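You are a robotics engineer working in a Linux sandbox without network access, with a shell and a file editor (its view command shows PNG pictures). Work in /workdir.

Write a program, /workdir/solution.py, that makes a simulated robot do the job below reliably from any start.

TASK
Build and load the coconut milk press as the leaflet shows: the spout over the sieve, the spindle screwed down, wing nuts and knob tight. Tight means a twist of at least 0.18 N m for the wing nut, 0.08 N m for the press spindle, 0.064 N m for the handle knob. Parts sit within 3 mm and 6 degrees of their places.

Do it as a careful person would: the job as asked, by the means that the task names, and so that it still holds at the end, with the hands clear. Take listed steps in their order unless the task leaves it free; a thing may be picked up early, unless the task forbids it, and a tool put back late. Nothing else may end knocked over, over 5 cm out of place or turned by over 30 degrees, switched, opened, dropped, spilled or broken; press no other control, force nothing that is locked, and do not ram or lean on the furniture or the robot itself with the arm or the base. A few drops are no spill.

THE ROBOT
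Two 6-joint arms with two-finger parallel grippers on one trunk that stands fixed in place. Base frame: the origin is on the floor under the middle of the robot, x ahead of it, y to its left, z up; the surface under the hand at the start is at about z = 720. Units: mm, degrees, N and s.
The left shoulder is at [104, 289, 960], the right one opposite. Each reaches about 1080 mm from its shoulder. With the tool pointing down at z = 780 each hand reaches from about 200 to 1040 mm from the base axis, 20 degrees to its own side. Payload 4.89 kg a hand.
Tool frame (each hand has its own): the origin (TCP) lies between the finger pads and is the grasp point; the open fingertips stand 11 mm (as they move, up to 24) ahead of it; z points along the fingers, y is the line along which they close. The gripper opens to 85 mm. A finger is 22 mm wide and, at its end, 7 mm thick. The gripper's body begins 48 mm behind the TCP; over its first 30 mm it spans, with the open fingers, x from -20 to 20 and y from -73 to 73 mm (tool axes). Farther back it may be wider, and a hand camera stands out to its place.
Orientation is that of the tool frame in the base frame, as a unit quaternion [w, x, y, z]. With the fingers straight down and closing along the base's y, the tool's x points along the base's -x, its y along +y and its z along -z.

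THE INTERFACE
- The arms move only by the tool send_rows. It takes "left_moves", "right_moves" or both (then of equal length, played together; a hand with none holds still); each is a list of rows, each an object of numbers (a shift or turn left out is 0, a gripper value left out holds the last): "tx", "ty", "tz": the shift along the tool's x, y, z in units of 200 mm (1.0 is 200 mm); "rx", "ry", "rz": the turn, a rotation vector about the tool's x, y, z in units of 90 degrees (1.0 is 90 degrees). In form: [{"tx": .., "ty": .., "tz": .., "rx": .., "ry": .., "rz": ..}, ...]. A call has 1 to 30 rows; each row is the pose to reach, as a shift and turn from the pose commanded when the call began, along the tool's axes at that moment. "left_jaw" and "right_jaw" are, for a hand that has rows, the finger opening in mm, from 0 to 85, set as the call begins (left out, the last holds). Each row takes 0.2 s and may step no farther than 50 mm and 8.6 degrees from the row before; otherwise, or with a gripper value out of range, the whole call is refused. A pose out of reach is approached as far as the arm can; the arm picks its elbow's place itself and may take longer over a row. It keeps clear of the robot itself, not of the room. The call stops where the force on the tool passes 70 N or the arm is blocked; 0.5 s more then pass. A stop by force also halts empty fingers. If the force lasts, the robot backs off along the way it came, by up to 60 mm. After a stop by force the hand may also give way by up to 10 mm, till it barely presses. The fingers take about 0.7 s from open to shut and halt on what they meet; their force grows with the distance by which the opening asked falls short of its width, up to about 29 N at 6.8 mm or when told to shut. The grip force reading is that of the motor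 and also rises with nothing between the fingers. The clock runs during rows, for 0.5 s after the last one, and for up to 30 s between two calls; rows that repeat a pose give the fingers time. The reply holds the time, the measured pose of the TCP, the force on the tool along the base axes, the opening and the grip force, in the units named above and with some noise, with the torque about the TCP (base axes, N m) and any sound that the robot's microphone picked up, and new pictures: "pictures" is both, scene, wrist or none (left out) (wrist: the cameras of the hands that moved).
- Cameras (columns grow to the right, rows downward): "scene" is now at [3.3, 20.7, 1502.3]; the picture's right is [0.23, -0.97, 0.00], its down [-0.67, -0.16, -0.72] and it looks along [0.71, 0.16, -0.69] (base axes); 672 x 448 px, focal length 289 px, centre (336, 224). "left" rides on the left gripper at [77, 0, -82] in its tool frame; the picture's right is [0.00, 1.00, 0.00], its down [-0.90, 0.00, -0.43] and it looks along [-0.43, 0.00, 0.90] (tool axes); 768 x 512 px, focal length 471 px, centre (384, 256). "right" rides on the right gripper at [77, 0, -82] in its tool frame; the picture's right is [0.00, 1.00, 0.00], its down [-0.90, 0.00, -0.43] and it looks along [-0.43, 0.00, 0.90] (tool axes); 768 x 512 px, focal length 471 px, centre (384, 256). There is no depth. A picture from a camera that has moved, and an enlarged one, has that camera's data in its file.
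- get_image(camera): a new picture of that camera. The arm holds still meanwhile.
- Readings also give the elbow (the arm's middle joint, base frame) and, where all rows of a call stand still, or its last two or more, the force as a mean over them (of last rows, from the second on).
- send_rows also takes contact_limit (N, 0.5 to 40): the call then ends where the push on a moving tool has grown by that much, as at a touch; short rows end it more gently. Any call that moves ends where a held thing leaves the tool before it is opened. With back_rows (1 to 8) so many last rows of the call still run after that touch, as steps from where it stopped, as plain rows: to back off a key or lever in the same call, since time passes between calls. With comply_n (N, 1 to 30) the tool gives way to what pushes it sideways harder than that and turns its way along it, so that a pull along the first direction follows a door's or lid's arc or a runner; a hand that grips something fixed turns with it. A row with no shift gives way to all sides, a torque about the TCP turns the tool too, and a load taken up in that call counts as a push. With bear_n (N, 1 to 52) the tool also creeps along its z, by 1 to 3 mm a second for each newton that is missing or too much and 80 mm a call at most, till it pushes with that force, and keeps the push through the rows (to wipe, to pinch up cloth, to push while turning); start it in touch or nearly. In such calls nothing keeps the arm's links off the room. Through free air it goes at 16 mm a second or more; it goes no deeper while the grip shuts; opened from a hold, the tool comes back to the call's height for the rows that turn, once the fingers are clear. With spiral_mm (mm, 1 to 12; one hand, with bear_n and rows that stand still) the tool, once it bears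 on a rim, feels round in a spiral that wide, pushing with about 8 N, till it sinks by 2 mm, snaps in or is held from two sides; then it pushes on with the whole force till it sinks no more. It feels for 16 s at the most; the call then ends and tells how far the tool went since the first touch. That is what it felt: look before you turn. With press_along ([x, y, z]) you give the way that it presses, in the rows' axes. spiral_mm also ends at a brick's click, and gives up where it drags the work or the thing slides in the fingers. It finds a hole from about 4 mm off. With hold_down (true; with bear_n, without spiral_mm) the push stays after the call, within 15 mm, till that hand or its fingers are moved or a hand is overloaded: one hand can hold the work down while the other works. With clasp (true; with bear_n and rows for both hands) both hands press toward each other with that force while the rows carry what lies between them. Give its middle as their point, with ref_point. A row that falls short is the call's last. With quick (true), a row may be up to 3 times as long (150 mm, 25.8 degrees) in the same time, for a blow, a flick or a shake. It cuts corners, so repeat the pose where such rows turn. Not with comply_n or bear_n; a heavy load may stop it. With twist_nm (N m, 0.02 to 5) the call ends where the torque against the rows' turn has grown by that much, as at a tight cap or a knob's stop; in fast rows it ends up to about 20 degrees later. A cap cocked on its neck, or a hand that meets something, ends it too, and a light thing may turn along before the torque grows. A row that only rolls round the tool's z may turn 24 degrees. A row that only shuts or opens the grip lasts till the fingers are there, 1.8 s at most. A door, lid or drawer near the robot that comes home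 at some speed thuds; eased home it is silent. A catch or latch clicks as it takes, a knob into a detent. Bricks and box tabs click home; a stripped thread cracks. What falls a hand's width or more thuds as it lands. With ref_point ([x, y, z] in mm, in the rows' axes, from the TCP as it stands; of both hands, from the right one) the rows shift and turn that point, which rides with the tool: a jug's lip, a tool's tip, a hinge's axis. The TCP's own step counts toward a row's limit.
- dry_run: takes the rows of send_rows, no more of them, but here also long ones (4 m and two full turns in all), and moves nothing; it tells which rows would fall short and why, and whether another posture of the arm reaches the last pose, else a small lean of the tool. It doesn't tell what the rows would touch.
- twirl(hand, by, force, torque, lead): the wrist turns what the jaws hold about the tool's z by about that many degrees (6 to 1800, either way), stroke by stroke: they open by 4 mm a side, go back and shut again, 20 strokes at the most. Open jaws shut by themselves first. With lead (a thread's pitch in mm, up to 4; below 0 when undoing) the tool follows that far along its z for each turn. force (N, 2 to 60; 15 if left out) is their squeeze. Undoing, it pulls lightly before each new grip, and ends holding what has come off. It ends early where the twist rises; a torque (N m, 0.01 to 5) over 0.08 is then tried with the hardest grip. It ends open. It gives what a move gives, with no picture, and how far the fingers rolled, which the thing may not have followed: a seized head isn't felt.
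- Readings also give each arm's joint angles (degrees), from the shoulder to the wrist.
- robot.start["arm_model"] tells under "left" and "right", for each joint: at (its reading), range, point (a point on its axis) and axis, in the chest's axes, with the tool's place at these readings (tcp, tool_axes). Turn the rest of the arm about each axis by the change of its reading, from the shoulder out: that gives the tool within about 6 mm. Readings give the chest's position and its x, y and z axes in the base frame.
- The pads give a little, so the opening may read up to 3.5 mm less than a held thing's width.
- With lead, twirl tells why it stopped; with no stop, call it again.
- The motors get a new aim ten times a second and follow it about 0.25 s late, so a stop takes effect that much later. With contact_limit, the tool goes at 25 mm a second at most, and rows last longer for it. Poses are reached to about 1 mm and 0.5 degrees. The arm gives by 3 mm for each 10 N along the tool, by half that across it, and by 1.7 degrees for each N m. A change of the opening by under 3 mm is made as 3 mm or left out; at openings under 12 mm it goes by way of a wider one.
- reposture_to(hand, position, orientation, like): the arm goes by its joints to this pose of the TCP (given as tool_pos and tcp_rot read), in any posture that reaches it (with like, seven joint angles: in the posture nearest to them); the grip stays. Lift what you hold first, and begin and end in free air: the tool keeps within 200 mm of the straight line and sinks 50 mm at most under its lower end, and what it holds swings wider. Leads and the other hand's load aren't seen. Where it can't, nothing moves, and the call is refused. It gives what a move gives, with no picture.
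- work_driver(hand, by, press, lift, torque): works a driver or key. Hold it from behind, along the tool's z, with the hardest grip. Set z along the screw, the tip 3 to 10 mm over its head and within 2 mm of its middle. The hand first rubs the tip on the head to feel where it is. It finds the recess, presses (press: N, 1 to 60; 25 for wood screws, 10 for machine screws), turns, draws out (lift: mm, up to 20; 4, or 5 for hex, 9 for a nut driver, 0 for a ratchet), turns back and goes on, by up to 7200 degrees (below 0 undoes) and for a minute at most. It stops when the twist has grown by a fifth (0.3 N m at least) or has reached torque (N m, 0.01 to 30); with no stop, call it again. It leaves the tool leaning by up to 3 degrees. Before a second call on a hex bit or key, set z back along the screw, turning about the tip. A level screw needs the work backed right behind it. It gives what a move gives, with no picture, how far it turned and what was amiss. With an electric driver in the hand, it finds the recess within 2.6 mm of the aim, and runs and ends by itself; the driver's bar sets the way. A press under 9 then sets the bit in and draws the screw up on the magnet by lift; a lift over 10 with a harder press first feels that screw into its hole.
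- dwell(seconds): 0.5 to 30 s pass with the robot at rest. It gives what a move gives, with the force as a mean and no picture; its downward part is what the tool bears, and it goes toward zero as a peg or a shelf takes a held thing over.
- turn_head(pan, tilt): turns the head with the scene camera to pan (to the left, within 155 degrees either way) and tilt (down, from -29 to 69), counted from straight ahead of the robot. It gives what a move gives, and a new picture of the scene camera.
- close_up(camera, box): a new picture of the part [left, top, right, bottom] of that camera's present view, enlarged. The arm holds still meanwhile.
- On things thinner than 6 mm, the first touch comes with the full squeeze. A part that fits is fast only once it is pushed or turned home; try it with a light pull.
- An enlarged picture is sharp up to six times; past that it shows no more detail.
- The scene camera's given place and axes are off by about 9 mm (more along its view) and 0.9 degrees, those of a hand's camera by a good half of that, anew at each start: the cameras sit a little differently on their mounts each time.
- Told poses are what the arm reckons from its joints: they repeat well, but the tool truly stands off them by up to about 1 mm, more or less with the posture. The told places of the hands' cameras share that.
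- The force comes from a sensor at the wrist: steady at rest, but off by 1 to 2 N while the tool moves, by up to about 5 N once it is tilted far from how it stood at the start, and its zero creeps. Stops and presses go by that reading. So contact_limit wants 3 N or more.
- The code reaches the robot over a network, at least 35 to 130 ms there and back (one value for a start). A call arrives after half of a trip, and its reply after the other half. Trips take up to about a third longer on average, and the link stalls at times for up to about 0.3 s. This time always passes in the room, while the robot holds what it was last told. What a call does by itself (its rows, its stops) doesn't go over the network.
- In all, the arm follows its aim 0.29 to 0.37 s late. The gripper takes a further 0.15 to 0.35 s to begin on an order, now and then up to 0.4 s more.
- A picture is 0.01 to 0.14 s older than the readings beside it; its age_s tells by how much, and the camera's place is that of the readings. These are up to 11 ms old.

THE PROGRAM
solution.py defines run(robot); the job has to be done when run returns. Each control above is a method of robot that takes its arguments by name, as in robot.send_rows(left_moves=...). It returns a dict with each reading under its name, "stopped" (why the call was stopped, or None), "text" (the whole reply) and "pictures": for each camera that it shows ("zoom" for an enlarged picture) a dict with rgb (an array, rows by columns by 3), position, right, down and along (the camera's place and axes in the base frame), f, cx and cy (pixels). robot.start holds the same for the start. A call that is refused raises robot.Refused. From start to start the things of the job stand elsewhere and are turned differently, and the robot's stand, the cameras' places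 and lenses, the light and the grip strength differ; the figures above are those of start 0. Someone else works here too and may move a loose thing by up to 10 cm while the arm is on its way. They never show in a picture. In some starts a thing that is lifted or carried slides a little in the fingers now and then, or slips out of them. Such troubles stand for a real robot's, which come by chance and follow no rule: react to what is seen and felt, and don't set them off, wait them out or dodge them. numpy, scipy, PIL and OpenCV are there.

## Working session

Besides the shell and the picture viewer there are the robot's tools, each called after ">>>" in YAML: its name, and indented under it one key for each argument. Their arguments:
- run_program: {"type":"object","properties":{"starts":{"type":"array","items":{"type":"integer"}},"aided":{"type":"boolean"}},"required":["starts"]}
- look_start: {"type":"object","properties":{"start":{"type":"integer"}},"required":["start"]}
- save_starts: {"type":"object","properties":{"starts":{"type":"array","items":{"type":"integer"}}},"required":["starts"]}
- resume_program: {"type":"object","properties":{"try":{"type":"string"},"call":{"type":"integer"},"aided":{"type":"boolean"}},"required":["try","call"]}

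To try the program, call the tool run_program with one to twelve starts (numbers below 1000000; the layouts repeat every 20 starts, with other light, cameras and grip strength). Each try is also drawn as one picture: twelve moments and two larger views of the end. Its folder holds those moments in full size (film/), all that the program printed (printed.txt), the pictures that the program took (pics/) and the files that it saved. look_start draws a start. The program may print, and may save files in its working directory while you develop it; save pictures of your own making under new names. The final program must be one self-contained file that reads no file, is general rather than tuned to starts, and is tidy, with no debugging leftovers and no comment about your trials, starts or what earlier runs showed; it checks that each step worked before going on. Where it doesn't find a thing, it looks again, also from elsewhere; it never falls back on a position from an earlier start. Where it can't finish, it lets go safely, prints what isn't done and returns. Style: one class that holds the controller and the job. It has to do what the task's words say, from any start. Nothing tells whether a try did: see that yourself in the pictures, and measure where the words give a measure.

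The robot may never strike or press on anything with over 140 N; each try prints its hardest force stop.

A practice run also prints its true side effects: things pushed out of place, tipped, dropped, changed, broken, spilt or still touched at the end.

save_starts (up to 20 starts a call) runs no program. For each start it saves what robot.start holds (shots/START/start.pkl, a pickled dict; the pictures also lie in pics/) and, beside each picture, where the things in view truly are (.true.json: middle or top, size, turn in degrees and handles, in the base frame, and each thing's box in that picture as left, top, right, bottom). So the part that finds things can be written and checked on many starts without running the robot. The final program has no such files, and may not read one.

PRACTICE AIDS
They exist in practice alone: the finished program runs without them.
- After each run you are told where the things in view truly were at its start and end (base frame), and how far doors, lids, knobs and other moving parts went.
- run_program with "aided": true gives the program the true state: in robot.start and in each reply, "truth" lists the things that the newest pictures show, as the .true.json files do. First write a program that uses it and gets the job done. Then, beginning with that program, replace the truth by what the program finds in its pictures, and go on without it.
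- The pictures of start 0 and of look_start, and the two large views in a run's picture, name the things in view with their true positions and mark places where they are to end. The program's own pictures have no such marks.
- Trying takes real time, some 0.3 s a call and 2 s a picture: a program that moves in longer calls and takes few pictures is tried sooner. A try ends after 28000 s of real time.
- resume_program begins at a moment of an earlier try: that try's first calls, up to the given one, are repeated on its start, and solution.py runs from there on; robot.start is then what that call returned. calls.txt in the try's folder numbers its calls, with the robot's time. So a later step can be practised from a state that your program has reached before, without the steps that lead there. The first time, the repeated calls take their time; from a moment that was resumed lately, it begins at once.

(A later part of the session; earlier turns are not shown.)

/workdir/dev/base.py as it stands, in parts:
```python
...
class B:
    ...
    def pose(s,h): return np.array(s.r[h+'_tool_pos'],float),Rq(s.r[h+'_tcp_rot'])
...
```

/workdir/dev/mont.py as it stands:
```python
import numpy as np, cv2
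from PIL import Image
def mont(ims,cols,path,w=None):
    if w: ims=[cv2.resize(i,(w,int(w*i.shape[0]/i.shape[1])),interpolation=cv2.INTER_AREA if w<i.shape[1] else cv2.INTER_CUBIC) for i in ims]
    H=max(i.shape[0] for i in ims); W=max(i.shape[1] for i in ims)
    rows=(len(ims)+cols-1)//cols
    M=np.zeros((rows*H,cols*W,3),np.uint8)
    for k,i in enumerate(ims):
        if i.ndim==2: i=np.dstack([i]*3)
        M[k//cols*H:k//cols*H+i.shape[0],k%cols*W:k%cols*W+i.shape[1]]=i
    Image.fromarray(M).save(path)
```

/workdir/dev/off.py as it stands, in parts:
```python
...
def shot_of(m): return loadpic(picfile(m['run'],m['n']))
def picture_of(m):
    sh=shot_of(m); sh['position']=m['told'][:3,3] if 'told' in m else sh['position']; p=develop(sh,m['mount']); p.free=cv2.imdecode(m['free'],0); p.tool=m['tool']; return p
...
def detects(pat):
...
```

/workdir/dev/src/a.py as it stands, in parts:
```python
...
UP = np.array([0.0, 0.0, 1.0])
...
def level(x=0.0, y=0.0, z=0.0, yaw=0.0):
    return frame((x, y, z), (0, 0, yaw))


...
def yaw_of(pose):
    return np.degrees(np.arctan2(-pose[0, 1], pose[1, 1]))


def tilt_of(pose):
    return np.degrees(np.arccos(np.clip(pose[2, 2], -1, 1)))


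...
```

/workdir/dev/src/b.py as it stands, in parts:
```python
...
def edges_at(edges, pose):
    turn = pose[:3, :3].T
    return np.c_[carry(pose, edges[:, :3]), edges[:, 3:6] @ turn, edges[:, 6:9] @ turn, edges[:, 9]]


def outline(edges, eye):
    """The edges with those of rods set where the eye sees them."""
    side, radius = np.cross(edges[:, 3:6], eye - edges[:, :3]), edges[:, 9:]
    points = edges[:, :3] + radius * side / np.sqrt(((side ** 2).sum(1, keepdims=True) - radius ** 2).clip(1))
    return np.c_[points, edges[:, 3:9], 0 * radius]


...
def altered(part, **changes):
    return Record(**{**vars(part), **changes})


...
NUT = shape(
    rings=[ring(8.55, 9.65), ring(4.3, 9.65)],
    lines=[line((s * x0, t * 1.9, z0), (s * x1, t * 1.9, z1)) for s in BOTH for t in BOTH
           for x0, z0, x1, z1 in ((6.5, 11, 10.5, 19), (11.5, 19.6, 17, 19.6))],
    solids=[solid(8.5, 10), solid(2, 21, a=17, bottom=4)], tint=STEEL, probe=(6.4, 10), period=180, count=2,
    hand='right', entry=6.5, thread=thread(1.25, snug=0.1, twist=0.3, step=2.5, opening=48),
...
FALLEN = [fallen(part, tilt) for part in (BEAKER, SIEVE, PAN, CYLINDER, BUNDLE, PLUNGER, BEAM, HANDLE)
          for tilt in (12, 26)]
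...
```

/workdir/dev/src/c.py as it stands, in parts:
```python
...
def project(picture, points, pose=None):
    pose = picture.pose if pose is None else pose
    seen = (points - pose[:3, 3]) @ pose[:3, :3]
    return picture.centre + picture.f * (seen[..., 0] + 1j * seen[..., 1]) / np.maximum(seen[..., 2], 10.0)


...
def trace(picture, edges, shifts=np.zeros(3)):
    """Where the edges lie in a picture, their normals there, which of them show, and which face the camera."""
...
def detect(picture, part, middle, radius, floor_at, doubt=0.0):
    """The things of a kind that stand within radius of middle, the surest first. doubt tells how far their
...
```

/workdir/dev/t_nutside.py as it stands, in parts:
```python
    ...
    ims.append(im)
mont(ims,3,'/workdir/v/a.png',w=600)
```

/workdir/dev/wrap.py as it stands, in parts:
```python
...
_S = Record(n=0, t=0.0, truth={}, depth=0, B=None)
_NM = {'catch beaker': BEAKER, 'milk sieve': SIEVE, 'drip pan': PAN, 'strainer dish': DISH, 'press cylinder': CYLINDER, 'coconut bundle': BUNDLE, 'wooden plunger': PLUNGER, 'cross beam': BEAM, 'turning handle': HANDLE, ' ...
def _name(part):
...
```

```bash
cd /workdir; f() { awk -v a=$2 -v b=$3 '$1>=a && $1<=b' runs/047_start$1/log.txt | grep -E "found|measure |held |!! do|SET_DOWN|DRAG |jaw': (0|[1-6])" | sed 's/wing nut/nut/; s/press spindle/spindle/; s/  */ /g' | cut -c1-165 | head -$4; }; echo 142; f 142 75 135 20; echo 148; f 148 130 240 16; echo 149; f 149 112 125 8
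```

```text
142
 75 144.3 > r 4 {'right_jaw': 29.7} [792.1 59.8 962.5] j7=118 w=29.9 F[0.3 -0.9 3.6] T[-0.18 0.09 0.05] heard: thud
 75 144.3 !! do it slipped out of the fingers
 84 183.8 found nut rest 0 (615.6 -205.5 724.0 y74.8 t0.0) margin 0.29 TRUE (614.0 -206.0 724.0 y-104.0 t0.0) tilt 0
 85 192.3 > r 26 {'right_jaw': 14.0} [617.8 -193.0 805.1] j7=-65 w=13.6 F[0.2 -0.8 0.5] T[0.15 0.01 0.00] 
 86 192.3 measure nut exp (615.6 -205.5 724.0 y74.8 t0.0) got (614.3 -205.5 724.0 y76.4 t0.0) sup 0.85 TRUE (614.0 -206.0 724.0 y-104.0 t0.0) tilt 0
 89 197.5 > r 1 {'right_jaw': 0.0} [617.6 -192.8 759.2] j7=-67 w=4.0 F[-0.3 -0.3 0.8] T[0.05 -0.06 0.01] 
 90 199.4 SET_DOWN right
 92 200.5 measure nut exp (639.5 -185.8 754.1 y74.9 t0.4) got (639.5 -185.7 754.1 y74.4 t0.4) sup 0.77 TRUE (639.0 -186.0 754.0 y-105.0 t0.0) tilt 1
 92 200.5 held [13.1 0.2 35.2] [0.8 -180.0 0.0]
 95 206.4 > r 1 {'right_jaw': 14.0} [643.3 -172.6 759.2] j7=-65 w=14.1 F[0.5 -0.5 1.7] T[0.08 0.06 0.00] 
 98 211.1 found nut rest 0 (640.9 -185.6 724.0 y75.8 t0.0) margin 0.34 TRUE (640.0 -186.0 724.0 y-104.0 t0.0) tilt 0
 99 215.7 > r 11 {'right_jaw': 26.7} [642.7 -180.9 806.6] j7=-49 w=26.8 F[0.6 -1.5 -2.8] T[-0.07 0.12 -0.08] 
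 100 215.7 measure nut exp (640.9 -185.6 724.0 y75.8 t0.0) got (640.0 -185.5 724.0 y74.9 t0.0) sup 0.83 TRUE (640.0 -186.0 724.0 y-104.0 t0.0) tilt 0
 105 223.4 > r 1 {'right_jaw': 0.0} [640.8 -180.1 752.1] j7=-48 w=16.7 F[1.2 -1.1 -3.3] T[-0.14 0.20 -0.13] 
 109 233.6 measure nut exp (846.9 231.9 937.8 y-122.6 t0.4) got (847.2 230.9 937.8 y-111.8 t0.4) sup 0.82 TRUE (847.0 231.0 937.0 y68.0 t0.0) tilt 1
 109 233.6 held [-12.7 0.2 25.5] [13.2 143.6 4.4]
 116 243.3 > r 1 {'right_jaw': 26.7} [843.4 227.9 936.9] j7=166 w=27.3 F[0.5 0.4 4.3] T[-0.31 0.27 0.03] 
 119 246.2 measure nut exp (847.2 231.3 908.4 y-122.7 t0.0) got (846.6 230.9 908.4 y-119.7 t0.0) sup 0.87 TRUE (846.0 231.0 908.0 y61.0 t0.0) tilt 0
 123 255.6 measure nut exp (846.4 230.5 908.7 y-119.7 t0.0) got (846.6 230.7 908.7 y-118.7 t0.0) sup 0.88 TRUE (846.0 231.0 908.0 y61.0 t0.0) tilt 0
 125 255.6 measure nut exp (846.8 230.7 908.5 y-118.7 t0.0) got (846.8 230.9 908.5 y-118.6 t0.0) sup 0.88 TRUE (846.0 231.0 908.0 y61.0 t0.0) tilt 0
148
 130 220.1 > r 4 {'right_jaw': 39.8} [808.8 -191.6 988.4] j7=2 w=39.9 F[0.9 -0.5 -0.1] T[0.06 0.09 -0.01] heard: thud
 130 220.1 !! do it slipped out of the fingers
 170 385.2 found spindle rest 80 (903.3 -245.8 724.1 y19.6 t0.3) margin 0.25 TRUE (892.0 -250.0 715.0 y47.0 t0.0) tilt 80
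 171 395.5 > r 27 {'right_jaw': 36.8} [903.8 -246.1 812.0] j7=163 w=36.9 F[0.5 0.1 -0.3] T[-0.02 0.05 0.00] 
 172 395.5 measure spindle FALLEN80 exp (903.3 -245.8 724.1 y19.6 t0.3) got (903.4 -245.8 724.4 y19.6 t1.1) sup 0.51 TRUE (892.0 -250.0 715.0 y47.0 t0.0) tilt 80
 175 401.2 > r 1 {'right_jaw': 0.0} [903.4 -246.0 756.9] j7=163 w=26.7 F[0.2 0.0 0.1] T[0.01 0.03 0.00] 
 176 403.1 SET_DOWN right
 178 408.8 measure spindle FALLEN0 exp (954.1 -285.2 760.1 y-179.8 t79.9) got (954.8 -285.5 759.1 y-179.1 t79.8) sup 0.51 TRUE (915.0 -286.0 745.0 y-156.0 t0.0) tilt
 178 408.8 held [-51.8 0.3 27.6] [-135.8 5.3 -113.7]
 181 414.0 > r 1 {'right_jaw': 36.8} [901.0 -287.2 760.9] j7=-0 w=36.9 F[0.6 -0.2 0.1] T[0.00 0.05 0.02] 
 226 588.3 found spindle rest 80 (898.4 -285.8 727.0 y179.2 t2.4) margin 0.14 TRUE (914.0 -286.0 724.0 y-54.0 t0.0) tilt 91
 227 594.1 > r 11 {'right_jaw': 36.8} [894.1 -285.1 817.4] j7=1 w=37.2 F[1.0 0.3 1.4] T[-0.01 0.22 -0.03] 
 228 594.1 measure spindle FALLEN80 exp (898.4 -285.8 727.0 y179.2 t2.4) got (904.0 -286.6 724.1 y179.1 t10.6) sup 0.57 TRUE (914.0 -286.0 724.0 y-54.0 t0.0) tilt 91
 229 596.2 > r 2 {'right_jaw': 36.8} [894.2 -284.4 812.8] j7=-1 w=37.2 F[1.2 0.5 1.1] T[-0.01 0.23 -0.10] 
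 230 596.2 measure spindle FALLEN80 exp (904.0 -286.6 724.1 y179.1 t10.6) got (903.8 -286.8 723.8 y179.1 t11.0) sup 0.57 TRUE (914.0 -286.0 724.0 y-54.0 t0.0) tilt 9
 233 601.8 > r 1 {'right_jaw': 0.0} [894.1 -284.1 757.1] j7=-2 w=26.7 F[0.9 1.0 2.0] T[-0.02 0.29 -0.11] 
149
 112 197.0 > r 4 {'right_jaw': 29.7} [874.8 -82.7 967.4] j7=-4 w=30.0 F[0.1 -0.1 0.5] T[0.02 0.03 0.00] heard: thud
 112 197.0 !! do it slipped out of the fingers
 116 201.4 measure nut exp (875.3 -83.1 908.2 y17.5 t0.0) got (872.5 -82.7 908.2 y16.0 t0.0) sup 0.23 TRUE (859.0 -190.0 718.0 y-30.0 t0.0) tilt 121
 119 205.1 measure nut exp (875.9 -83.2 908.6 y17.7 t0.0) got (876.9 -84.9 908.6 y58.1 t0.0) sup 0.18 TRUE (859.0 -190.0 718.0 y-30.0 t0.0) tilt 121
 122 210.3 measure nut exp (875.4 -83.3 908.5 y17.5 t0.0) got (876.0 -87.5 908.5 y-58.8 t0.0) sup 0.25 TRUE (859.0 -190.0 718.0 y-30.0 t0.0) tilt 121
 122 210.3 !! do it does not sit right
```

```bash
cd /workdir/dev; cat > t_close.py <<'E'
from off import *
import sys
CASES=[('047_start152',135,(823,-252,724)),('047_start147',110,(850,-207,724)),('047_start153',88,(729,-171,720)),('047_start152',139,(823,-252,724))]
ims=[]
def pic(run,n):
    m=next(m for m in detects(run) if m['n']==n); return m,picture_of(m)
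for run,n,pos in CASES:
    m,p=pic(run,n)
    r=sorted((t for sh in FALLEN if sh.upright is NUT for t in detect(p,altered(sh,support=0.3),level(*pos),25,lambda q:pos[2])),key=lambda t:-t.margin)
    print(run,n,[(round(tilt_of(t.part.rest)),round(t.margin+.3,2),t.pose[:3,3].round(1).tolist(),round(yaw_of(t.pose)),round(tilt_of(t.pose))) for t in r[:2]])
    raw=(255*(shot_of(m)['rgb']/255.)**.7).astype(np.uint8); c=project(p,np.array([pos],float)+UP*8)[0]; k=5; x0,y0=int(c.real)-45,int(c.imag)-45
    im=cv2.resize(raw[y0:y0+90,x0:x0+90],None,fx=k,fy=k,interpolation=cv2.INTER_CUBIC); ims.append(im.copy())
    t=r[0]; e=outline(edges_at(t.part.edges,t.pose),p.pose[:3,3]); px,_,sh,_=trace(p,e)
    for q in px[sh]: cv2.circle(im,(int((q.real-x0)*k),int((q.imag-y0)*k)),2,(0,255,0),-1)
    for q in p.spots[(abs(p.spots-c)<60)&(p.weights>.5)]: cv2.circle(im,(int((q.real-x0)*k),int((q.imag-y0)*k)),1,(255,0,0),-1)
    ims.append(im)
mont(ims,4,'/workdir/v/a.png')
E
python3 t_close.py
```

```text
047_start152 135 [(121, np.float64(0.68), [826.1, -251.9, 724.2], -53, 31), (90, np.float64(0.59), [824.6, -252.9, 723.3], -56, 15)]
047_start147 110 [(90, np.float64(0.43), [850.0, -206.8, 723.4], -42, 9), (121, np.float64(0.35), [844.6, -201.4, 724.4], 137, 7)]
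047_start153 88 [(121, np.float64(0.6), [728.5, -171.9, 723.0], 147, 1), (90, np.float64(0.39), [727.5, -170.9, 720.3], 147, 2)]
047_start152 139 [(90, np.float64(0.62), [824.0, -252.6, 723.2], -54, 15), (121, np.float64(0.39), [825.9, -250.8, 725.1], -44, 0)]
```

View /workdir/v/a.png

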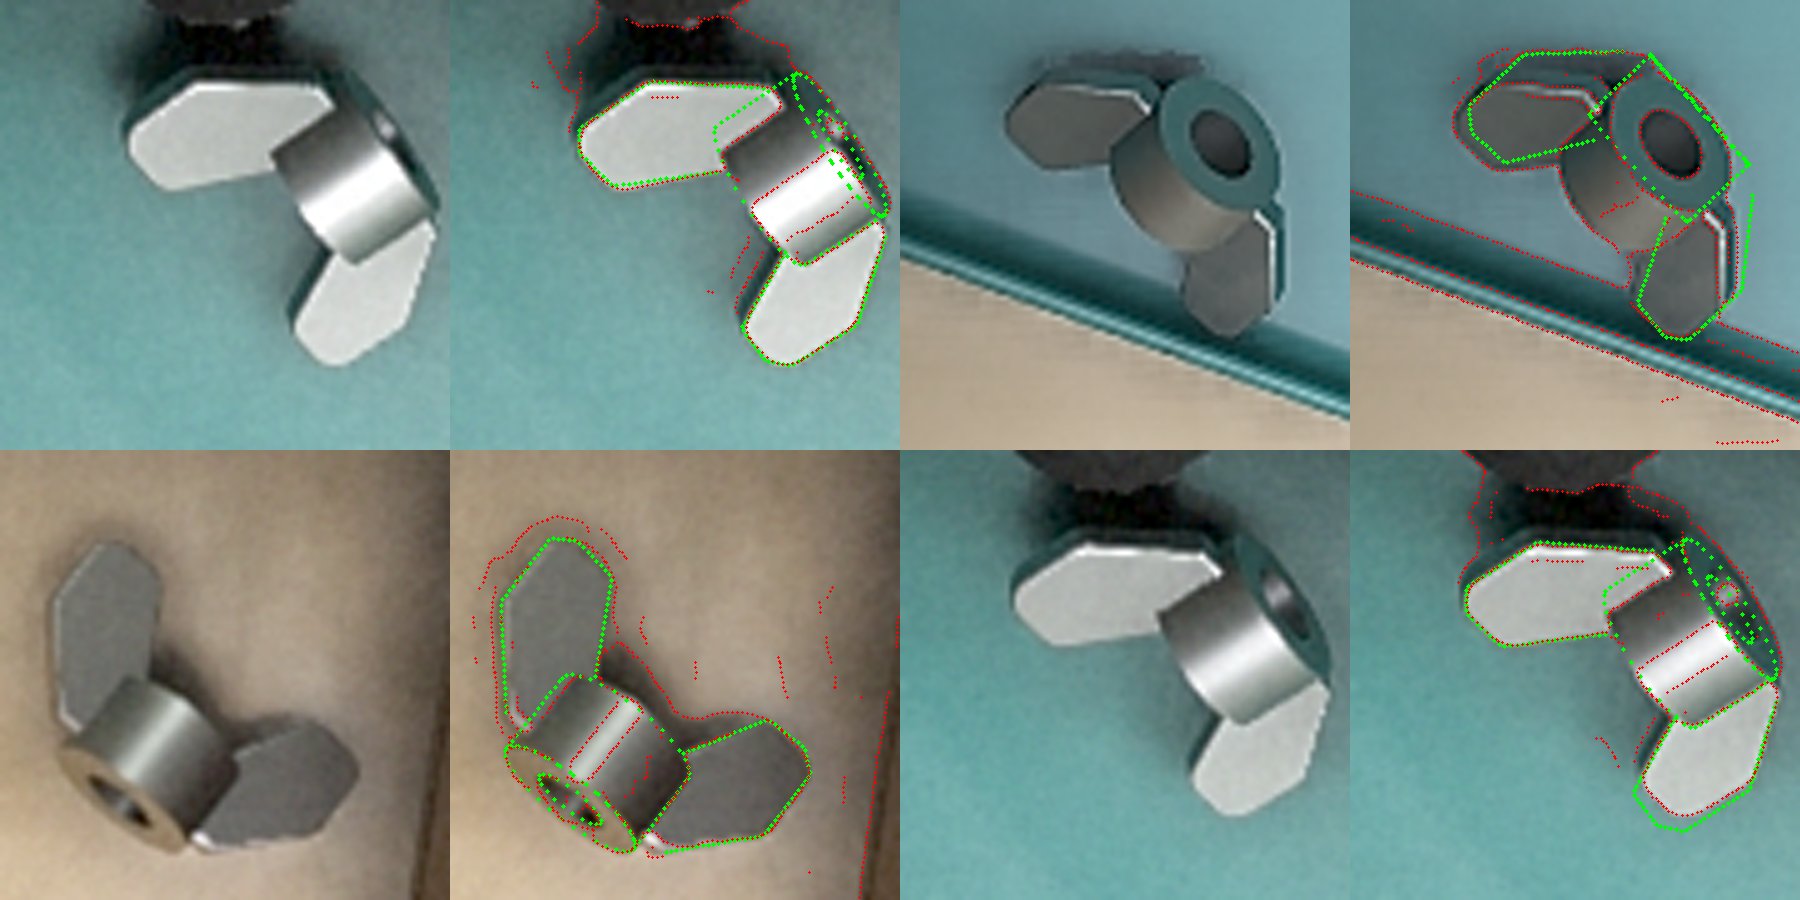

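```bash
cd /workdir; ls; ls dev dev/src dev/old; wc -l dev/src/*.py dev/old/src_045/*.py; cat build.sh
```

```text
__pycache__
build.sh
dev
last.sh
lg.sh
pics
runs
shots
solution.py
start0
tl.py
v
dev:
ba1.pkl
ba1.py
ba2.py
ba3.pkl
ba3.py
base.py
cal.pkl
data.py
ed.py
exp_drop.py
exp_drop2.py
exp_path.py
exp_seat.py
exp_small.py
geo.py
h.py
h2.py
kin.py
lay.py
m3.py
mont.py
off.py
old
om.py
p1.py
p2.py
p3.py
pm.py
reach.py
src
t_block.py
t_cal.py
t_close.py
t_col.py
t_cons.py
t_d1.py
t_det.py
t_dev.py
t_dims.py
t_fall.py
t_fall2.py
t_fall3.py
t_fall4.py
t_hs.py
t_leaf.py
t_lost.py
t_lying.py
t_map.py
t_marg.py
t_margin.py
t_meas.py
t_miss.py
t_moves.py
t_nutside.py
t_p2.py
t_p3.py
t_pan.py
t_peak.py
t_plan.py
t_prof.py
t_reg.py
t_sd.py
t_spout.py
t_teal.py
t_tint.py
t_tool.py
t_top.py
t_tray.py
t_trays.py
t_tw.py
t_view.py
vis.py
wrap.py

dev/old:
a_geo.py
e_028.py
src_042
src_045
src_before_fallen
src_fallen1

dev/src:
a.py
b.py
c.py
d.py
e.py
    87 dev/src/a.py
   317 dev/src/b.py
   230 dev/src/c.py
   136 dev/src/d.py
   739 dev/src/e.py
    87 dev/old/src_045/a.py
   302 dev/old/src_045/b.py
   230 dev/old/src_045/c.py
   136 dev/old/src_045/d.py
   720 dev/old/src_045/e.py
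  2984 total
cd /workdir; cat dev/src/[a-e].py > solution.py; if [ "$1" != final ]; then cat dev/wrap.py >> solution.py; fi; python3 -m py_compile solution.py && wc -l solution.py
```

```bash
cd /workdir/dev; diff -u old/src_045/b.py src/b.py; diff -u old/src_045/e.py src/e.py; for f in a c d; do diff -u old/src_045/$f.py src/$f.py; done
```

```text
--- old/src_045/b.py	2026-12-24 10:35:24.169598121 +0000
+++ src/b.py	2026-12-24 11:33:20.223542176 +0000
@@ -4,11 +4,11 @@
 # yaw, two half lengths, radius, wall, bottom and top.
 
 def ring(radius, z, x=0.0, y=0.0, shows='top'):
-    """A level circle that shows from the top, or only on its near or far side."""
+    """A level circle that shows from the top or the bottom, or only on its near or far side."""
     count = int(np.clip(4 * radius, 20, 90))
     angles = (np.arange(count) + 0.5) * 2 * np.pi / count
     outward = np.c_[np.cos(angles), np.sin(angles), np.zeros(count)]
-    facing = {'top': 0 * outward + UP, 'near': outward, 'far': -outward}[shows]
+    facing = {'top': 0 * outward + UP, 'bottom': 0 * outward - UP, 'near': outward, 'far': -outward}[shows]
     return np.c_[outward * radius + (x, y, z), np.cross(UP, outward), facing, np.zeros(count)]
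 
 
@@ -122,15 +122,20 @@
                         lattice(ticks(56, 14), ticks(56, 14), (-205, -245, -290))])
 
 
-def grip(width, tips, squeeze=0.0, yaws=range(0, 360, 15), spots=((0, 0),)):
+def grip(width, tips, squeeze=0.0, yaws=range(0, 360, 15), spots=((0, 0),), x=0.0):
     """A way to hold a part: the height of the fingertips over its foot, the headings that the hand may
-    have, and where it may stand, across and along its closing line, from the part's axis."""
+    have, and where it may stand, across and along its closing line, from the point x of the part."""
     opening = min(width + 10, 85)
     return Record(width=width, tips=tips, squeeze=squeeze, open=opening, spots=spots,
-                  stances=[level(yaw=yaw) @ level(*spot) for spot in spots for yaw in yaws],
+                  stances=[level(x, yaw=yaw) @ level(*spot) for spot in spots for yaw in yaws],
                   points=np.vstack([hand_points(opening)] + [finger_points(width, side) for side in BOTH]))
 
 
+def abreast(*distances):
+    """Spots for a grip at these distances to both sides."""
+    return [(side * distance, 0) for distance in distances for side in BOTH]
+
+
 def holding(way, lean):
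     """The tool's pose over a stance of a grip, leaning about its closing line. Except on a wall, the pads
     bear near their lower corners, so that they keep a good length of the part."""
@@ -148,7 +153,7 @@
                             probe=ring(*probe)[:, :3], period=period, height=solids[:, 8].max(),
                             core=solids[0, 4] + solids[0, 5],
                             support=0.45, roughness=0.3, mark=None, count=1, entry=0.0, fall=0.0, play=0.0,
-                            spare=[], push=None, thread=None, upright=None, rest=np.eye(4),
+                            spare=[], push=None, thread=None, upright=None, rest=np.eye(4), slant=np.eye(4),
                             sway=(0, 0, min(period, 180) / 2)), **more})
 
 
@@ -156,20 +161,24 @@
     return Record(**{**vars(part), **changes})
 
 
-def fallen(part, tilt, sides=(), way=None, spare=(), **more):
+def fallen(part, tilt, sides=(), way=None, yaw=0, spare=(), **more):
     """A part that leans, or lies and shows these sides, as a shape of its own. Its grip closes along the
-    axis of the tilt, rest is the part's pose in its frame, and in_hand is the part as it shows in that grip."""
+    axis of the tilt, rest is the part's pose in its frame, and in_hand is the part as it shows in that grip.
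+    What the wrist can't take out of the tilt is left as slant: from there it tips upright by itself."""
     way = way or part.grip
     edges = np.vstack([part.edges if part.period == 180 else part.rings, *sides])
     body = edges[:, :3] if sides else part.hull
-    rest = frame(turn=(0, tilt, 0)) @ level(z=-way.tips - 6)
-    waist = -carry(rest, body)[:, 2].min()
+    rest = frame(turn=(0, tilt, 0)) @ level(z=-way.tips - 6, yaw=yaw)
+    waist, slant = -carry(rest, body)[:, 2].min(), max(tilt - 90, 0)
     rest = raised(rest, waist)
-    way = grip(way.width, waist - 6, way.squeeze, (0, 180), way.spots[:1])
+    way = grip(way.width, max(waist - 6, 2), way.squeeze, (0, 180), way.spots[:1])
+    x, _, height = max(carry(rest, body), key=lambda point: point[2])
     return altered(
-        part, rings=edges_at(edges, rest), edges=edges_at(edges, rest), hull=carry(rest, body),
-        probe=carry(rest, sides[0][:, :3] * UP if sides else part.probe), height=carry(rest, body)[:, 2].max(),
-        period=360, mark=None, fall=10, upright=part, rest=rest, sway=(0, 12, 10), grip=way, spare=[way, *spare],
+        part, rings=edges_at(edges, rest), edges=edges_at(edges, rest), hull=carry(rest, body), height=height,
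+        probe=carry(rest, sides[0][:, :3] * UP if sides else part.probe), period=360, mark=None, fall=10,
+        upright=part, rest=rest, sway=(0, 12, 10), grip=way, spare=[way, *spare],
+        push=grip(0, height, x=x) if sides else None,
+        slant=frame((0, 0, part.core * sine(slant)), (0, slant, 0)) @ level(yaw=yaw),
         in_hand=altered(part, edges=np.vstack([part.edges, edges]), upright=part), **more)
 
 
@@ -246,7 +255,7 @@
 BEAM = shape(
     rings=[ring(6.55, 15.4)], lines=[rectangle(104.9, 14.9, 15.3)] + [ring(4.7, 15.3, x=x) for x in POSTS],
     solids=[solid(0, 16, 105, 15)], tint=RED, probe=(11, 16), period=180, hand='right', entry=30,
-    grip=grip(30, 2.5, yaws=(0, 180), spots=((0, 0), (-50, 0), (50, 0))), spare=[grip(30, 10, yaws=(0, 180))],
+    grip=grip(30, 2.5, yaws=(0, 180), spots=abreast(0, 50)), spare=[grip(30, 10, yaws=(0, 180))],
     push=grip(0, 16))
 NUT = shape(
     rings=[ring(8.55, 9.65), ring(4.3, 9.65)],
@@ -255,7 +264,7 @@
     solids=[solid(8.5, 10), solid(2, 21, a=17, bottom=4)], tint=STEEL, probe=(6.4, 10), period=180, count=2,
     hand='right', entry=6.5, thread=thread(1.25, snug=0.1, twist=0.3, step=2.5, opening=48),
     grip=grip(16.7, 2, yaws=(0, 180)),
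-    spare=[grip(4, 11.5, yaws=(0, 180), spots=((-13, 0), (13, 0))), grip(37, 10, yaws=(90, 270))])
+    spare=[grip(4, 11.5, yaws=(0, 180), spots=abreast(13, 21)), grip(37, 10, yaws=(90, 270))])
 SPINDLE = shape(
     rings=[ring(13.6, 58.8), ring(13.6, 45, shows='near'), ring(2, 80.8)],
     lines=[hexagon(13, 68.2), hexagon(10.5, 69.8), hexagon(13, 58.8, shows='near')],
@@ -268,7 +277,7 @@
     + [line((s * 17, t * 5.9, 7.8), (s * 54, t * 5.9, 7.8), gap=2.6) for s in BOTH for t in BOTH],
     solids=[solid(14, 11), solid(6, 10, a=52)], tint=RED, probe=(11, 11), period=180, hand='right', entry=22,
     grip=grip(28.2, 2, yaws=(0, 180)),
-    spare=[grip(11.4, 4.5, yaws=(0, 180), spots=((-30, 0), (30, 0), (-46, 0), (46, 0)))], push=grip(0, 11))
+    spare=[grip(11.4, 4.5, yaws=(0, 180), spots=abreast(30, 46))], push=grip(0, 11))
 KNOB = shape(
     rings=[ring(12.6, 13.75), ring(12.9, 1.1, shows='near')], solids=[solid(13, 18)], tint=BLACK, probe=(9, 16),
     support=0.35, hand='right', entry=5, thread=thread(1.0, snug=0.08, twist=0.16, step=1.5, opening=36),
@@ -276,12 +285,18 @@
 
 FALLEN = [fallen(part, tilt) for part in (BEAKER, SIEVE, PAN, CYLINDER, BUNDLE, PLUNGER, BEAM, HANDLE)
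           for tilt in (12, 26)]
+WING = ((10.9, 1.8), (18.5, 10.4), (18.6, 19), (16.3, 20.8), (11.2, 20.4), (6, 11))
+NUT_SIDE = [edges_at(band(8.4, 0, 8.4, 9.65), level(yaw=-90)), ring(8.4, 0, shows='bottom'), ring(4, 0, shows='bottom')]
+NUT_SIDE += [line((s * x0, 1.9, z0), (s * x1, 1.9, z1), (0, 1, 0), gap=0.6)
+             for s in BOTH for (x0, z0), (x1, z1) in zip(WING, WING[1:])]
+FALLEN += [fallen(NUT, tilt, NUT_SIDE, way=grip(37.5, 12), yaw=90) for tilt in (90, 121)]
 FALLEN += [fallen(DISH, 15, way=DISH.spare[0]),
            fallen(BEAKER, 82, [band(22.2, 0, 27.6, 36)]),
            fallen(CYLINDER, 88, [band(36.2, 0, 36.2, 66)]),
            fallen(SPINDLE, 80, [band(5.8, 0, 5.8, 45), band(13.6, 45, 13.6, 58.8), band(7, 58.8, 7, 68),
                                 band(2.8, 70, 2.8, 80)], support=0.35,
-                  spare=[grip(26.8, 10, yaws=(0, 180)), grip(11.6, 4, yaws=(0, 180), spots=((-24, 0),))])]
+                  spare=[grip(26.8, 10, yaws=(0, 180), spots=abreast(0, 8)),
+                         grip(11.6, 4, yaws=(0, 180), spots=abreast(0, 10), x=-32)])]
 
 # The leaflet's steps: the part, its place in the stand's frame, and the step that it is centred on.
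 STEPS = [Record(name=name, part=part, place=level(*place), base=base) for name, part, place, base in (
--- old/src_045/e.py	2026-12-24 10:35:24.169442430 +0000
+++ src/e.py	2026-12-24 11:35:52.402554203 +0000
@@ -272,7 +272,7 @@
             self.find_stand(arm)
         raise RuntimeError(f'the {arm.name} camera does not agree with the arm')
 
-    def survey(self, arm, middle, roll=0):
+    def survey(self, arm, middle, roll):
         """Looks at the table round a spot and renews the places of the tray and of this hand's parts. Of two
         things that seem to be in one place, the surer one counts. Gives the picture and the parts that show."""
         self.view(arm, middle, 410, roll, jaw=85)
@@ -281,7 +281,7 @@
             self.trays[arm.name] = self.measure_tray(picture, tray)
         wanted = [step.part for step in STEPS if step.part.hand == arm.name and step.name not in self.built]
         found = []
-        for thing in self.candidates({id(part): part for part in wanted}.values(), [(picture, middle)]):
+        for thing in self.candidates(picture, {id(part): part for part in wanted}.values(), middle, 290):
             missing = len(kind(found, thing.part)) < sum(part is thing.part for part in wanted)
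             taken = any(apart(thing.pose, other.pose) < thing.part.core + other.part.core - 4 for other in found)
             if missing and not taken:
@@ -291,11 +291,11 @@
             self.holder = kind(found, SPINDLE)[0].pose
         return picture, found
 
-    def candidates(self, parts, views):
-        """What seems to be one of the parts in the views, each a picture and its middle; the likeliest first."""
+    def candidates(self, picture, parts, middle, radius, doubt=0.0):
+        """What seems to be one of the parts within radius of middle, the likeliest first."""
         low, high = self.work_area()
-        seen = [thing for picture, middle in views for part in parts
-                for thing in detect(picture, part, level(*middle[:2, 3], TABLE + 2), 290, self.floor_at)
+        seen = [thing for part in parts
+                for thing in detect(picture, part, level(*middle[:3, 3] + 2 * UP), radius, self.floor_at, doubt)
                 if (low - (100, 170) < thing.pose[:2, 3]).all() and (thing.pose[:2, 3] < high + (55, 170)).all()
                 and all(apart(thing.pose, other.pose) > 15 for other in kind(self.refuted, part))]
         return sorted(seen, key=lambda thing: 0.2 * (self.floor_at(thing.pose) > TABLE + TRAY_FLOOR) - thing.margin)
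@@ -308,25 +308,42 @@
         return pose if support > 0.4 else tray
 
     def find(self, part):
-        """A loose part of this kind. Looks on its tray first, then round where it seemed to be and all over the
-        table, and at last for one that leans, lies on its side or stands in another."""
-        arm, views = self.arms[part.hand], []
+        """A loose part of this kind, on its tray or else anywhere on the table. What doesn't show clearly,
+        or seems to have fallen, gets a closer look."""
+        arm, visited, seen = self.arms[part.hand], [], []
         tray, side = self.trays[arm.name], SIDES[arm.name]
-        missed = [(on_table(thing.pose), 0) for thing in kind(self.refuted, part)[-2:]]
-        for middle, roll in ((tray, 0), (tray, 140), *missed, (level(-160, 140 * side) @ tray, 0),
-                             (self.stand, -60 * side), (self.stand, 120 * side), (level(-200) @ self.stand, 0),
+        shapes = [part] + [one for one in FALLEN if one.upright is part]
+        for middle, roll in ((tray, 0), (tray, 140), (self.stand, -60 * side), (level(-160, 140 * side) @ tray, 0),
+                             (self.stand, 120 * side), (level(-200) @ self.stand, 0),
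                              (level(-160, -120 * side) @ tray, 0), (level(40, 200 * side) @ tray, 0),
                              (self.trays[self.other(arm).name], 0), (tray, -100)):
             picture, found = self.survey(arm, middle, roll)
             for thing in kind(found, part):
-                return thing
-            views.append((picture, middle))
-        self.loose = [thing for thing in self.loose if thing.part is not part]
-        for thing in self.candidates([part] + [one for one in FALLEN if one.upright is part], views):
-            if all(apart(thing.pose, other.pose) > other.part.core or other.part is PAN for other in self.loose):
-                return thing
-        self.refuted = []
-        raise RuntimeError('it is not to be seen')
+                if thing.margin > 0.1:
+                    return thing
+            self.loose = [thing for thing in self.loose if thing.part is not part]
+            suspects = (thing for thing in self.candidates(picture, shapes, middle, 290)
+                        if all(apart(thing.pose, other.pose) > 25 for other in visited))
+            for suspect in itertools.islice(suspects, 2):
+                visited.append(suspect)
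+                seen += self.look_closer(arm, shapes, suspect)
+                if any(score > 0.2 for _, score in seen):
+                    return best_of(seen)[0]
+        if not seen:
+            self.refuted = []
+            raise RuntimeError('it is not to be seen')
+        return best_of(seen)[0]
+
+    def look_closer(self, arm, shapes, suspect):
+        """The things of these shapes that show from close above a suspect, each with a score. A thing that is
+        upright, or right on the surface, is likelier; none is inside another, except in the pan."""
+        middle = level(*carry(suspect.pose, suspect.part.hull).mean(0)[:2], self.floor_at(suspect.pose))
+        self.view(arm, middle, 250, 0, jaw=85)
+        picture = self.look(arm)
+        return [(thing, thing.margin - doubt / 200 - (0.1 if thing.part.upright else 0))
+                for doubt in (0, 20) for thing in self.candidates(picture, shapes, middle, 50, doubt)
+                if all(apart(thing.pose, other.pose) > other.part.core or thing.part.core > other.part.core + 5
+                       for other in self.loose if other.part is not PAN)]
 
     def inspect(self, arm, thing):
         """The pose of a part on the stand, as seen from where the hand is; None if it doesn't show."""
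@@ -446,7 +463,7 @@
 
     def drag_clear(self, thing):
         """Drags a thing away from what is close to it, and tells whether a hand could get at it."""
-        ready = thing.part.push and not thing.part.upright and self.approach(thing, thing.part.push, [thing.pose])
+        ready = thing.part.push and self.approach(thing, thing.part.push, [thing.pose])
         if ready:
             solids = self.obstacles(thing)
             solids = solids[solids[:, 8] > thing.pose[2, 3] + 4]
@@ -461,10 +478,12 @@
         is stood up, or else laid with its top toward the robot."""
         part, choices = thing.part.upright or thing.part, []
         if part is not SPINDLE:
-            yaws = range(0, 360, 30) if thing.part.upright and not part.period else [0]
-            choices.append([spot @ level(yaw=yaw) for spot in self.free_spots(part, thing.pose, thing) for yaw in yaws])
+            yaws = range(0, 360, 30) if thing.part.upright and (part is NUT or not part.period) else [0]
+            choices.append([spot @ level(yaw=yaw) @ thing.part.slant
+                            for spot in self.free_spots(part, thing.pose, thing) for yaw in yaws])
         if thing.part.upright:
-            choices.append(self.free_spots(thing.part, level(*thing.pose[:3, 3], 180), thing))
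+            choices.append([spot for yaw in (180, 155, 205)
+                            for spot in self.free_spots(thing.part, level(*thing.pose[:3, 3], yaw), thing)])
         for spots, way in itertools.product(choices, thing.part.spare):
             taken = self.pick_up(thing, way, spots)
             if taken:
--- old/src_045/c.py	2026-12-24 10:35:24.169476170 +0000
+++ src/c.py	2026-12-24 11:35:52.402249973 +0000
@@ -177,8 +177,8 @@
 
 
 def detect(picture, part, middle, radius, floor_at, doubt=0.0):
-    """The things of a kind that stand within radius of middle, the surest first. doubt tells how far the
-    camera's place may be off."""
+    """The things of a kind that stand within radius of middle, the surest first. doubt tells how far their
+    height, or the camera's place, may be off."""
     step = max(part.core / (7 if part.upright else 10), 2.5)
     turns = lattice([0], [0], range(0, 360, 10) if part.upright else [0])
     shifts = lattice(ticks(radius, step), ticks(radius, step), [0])
```

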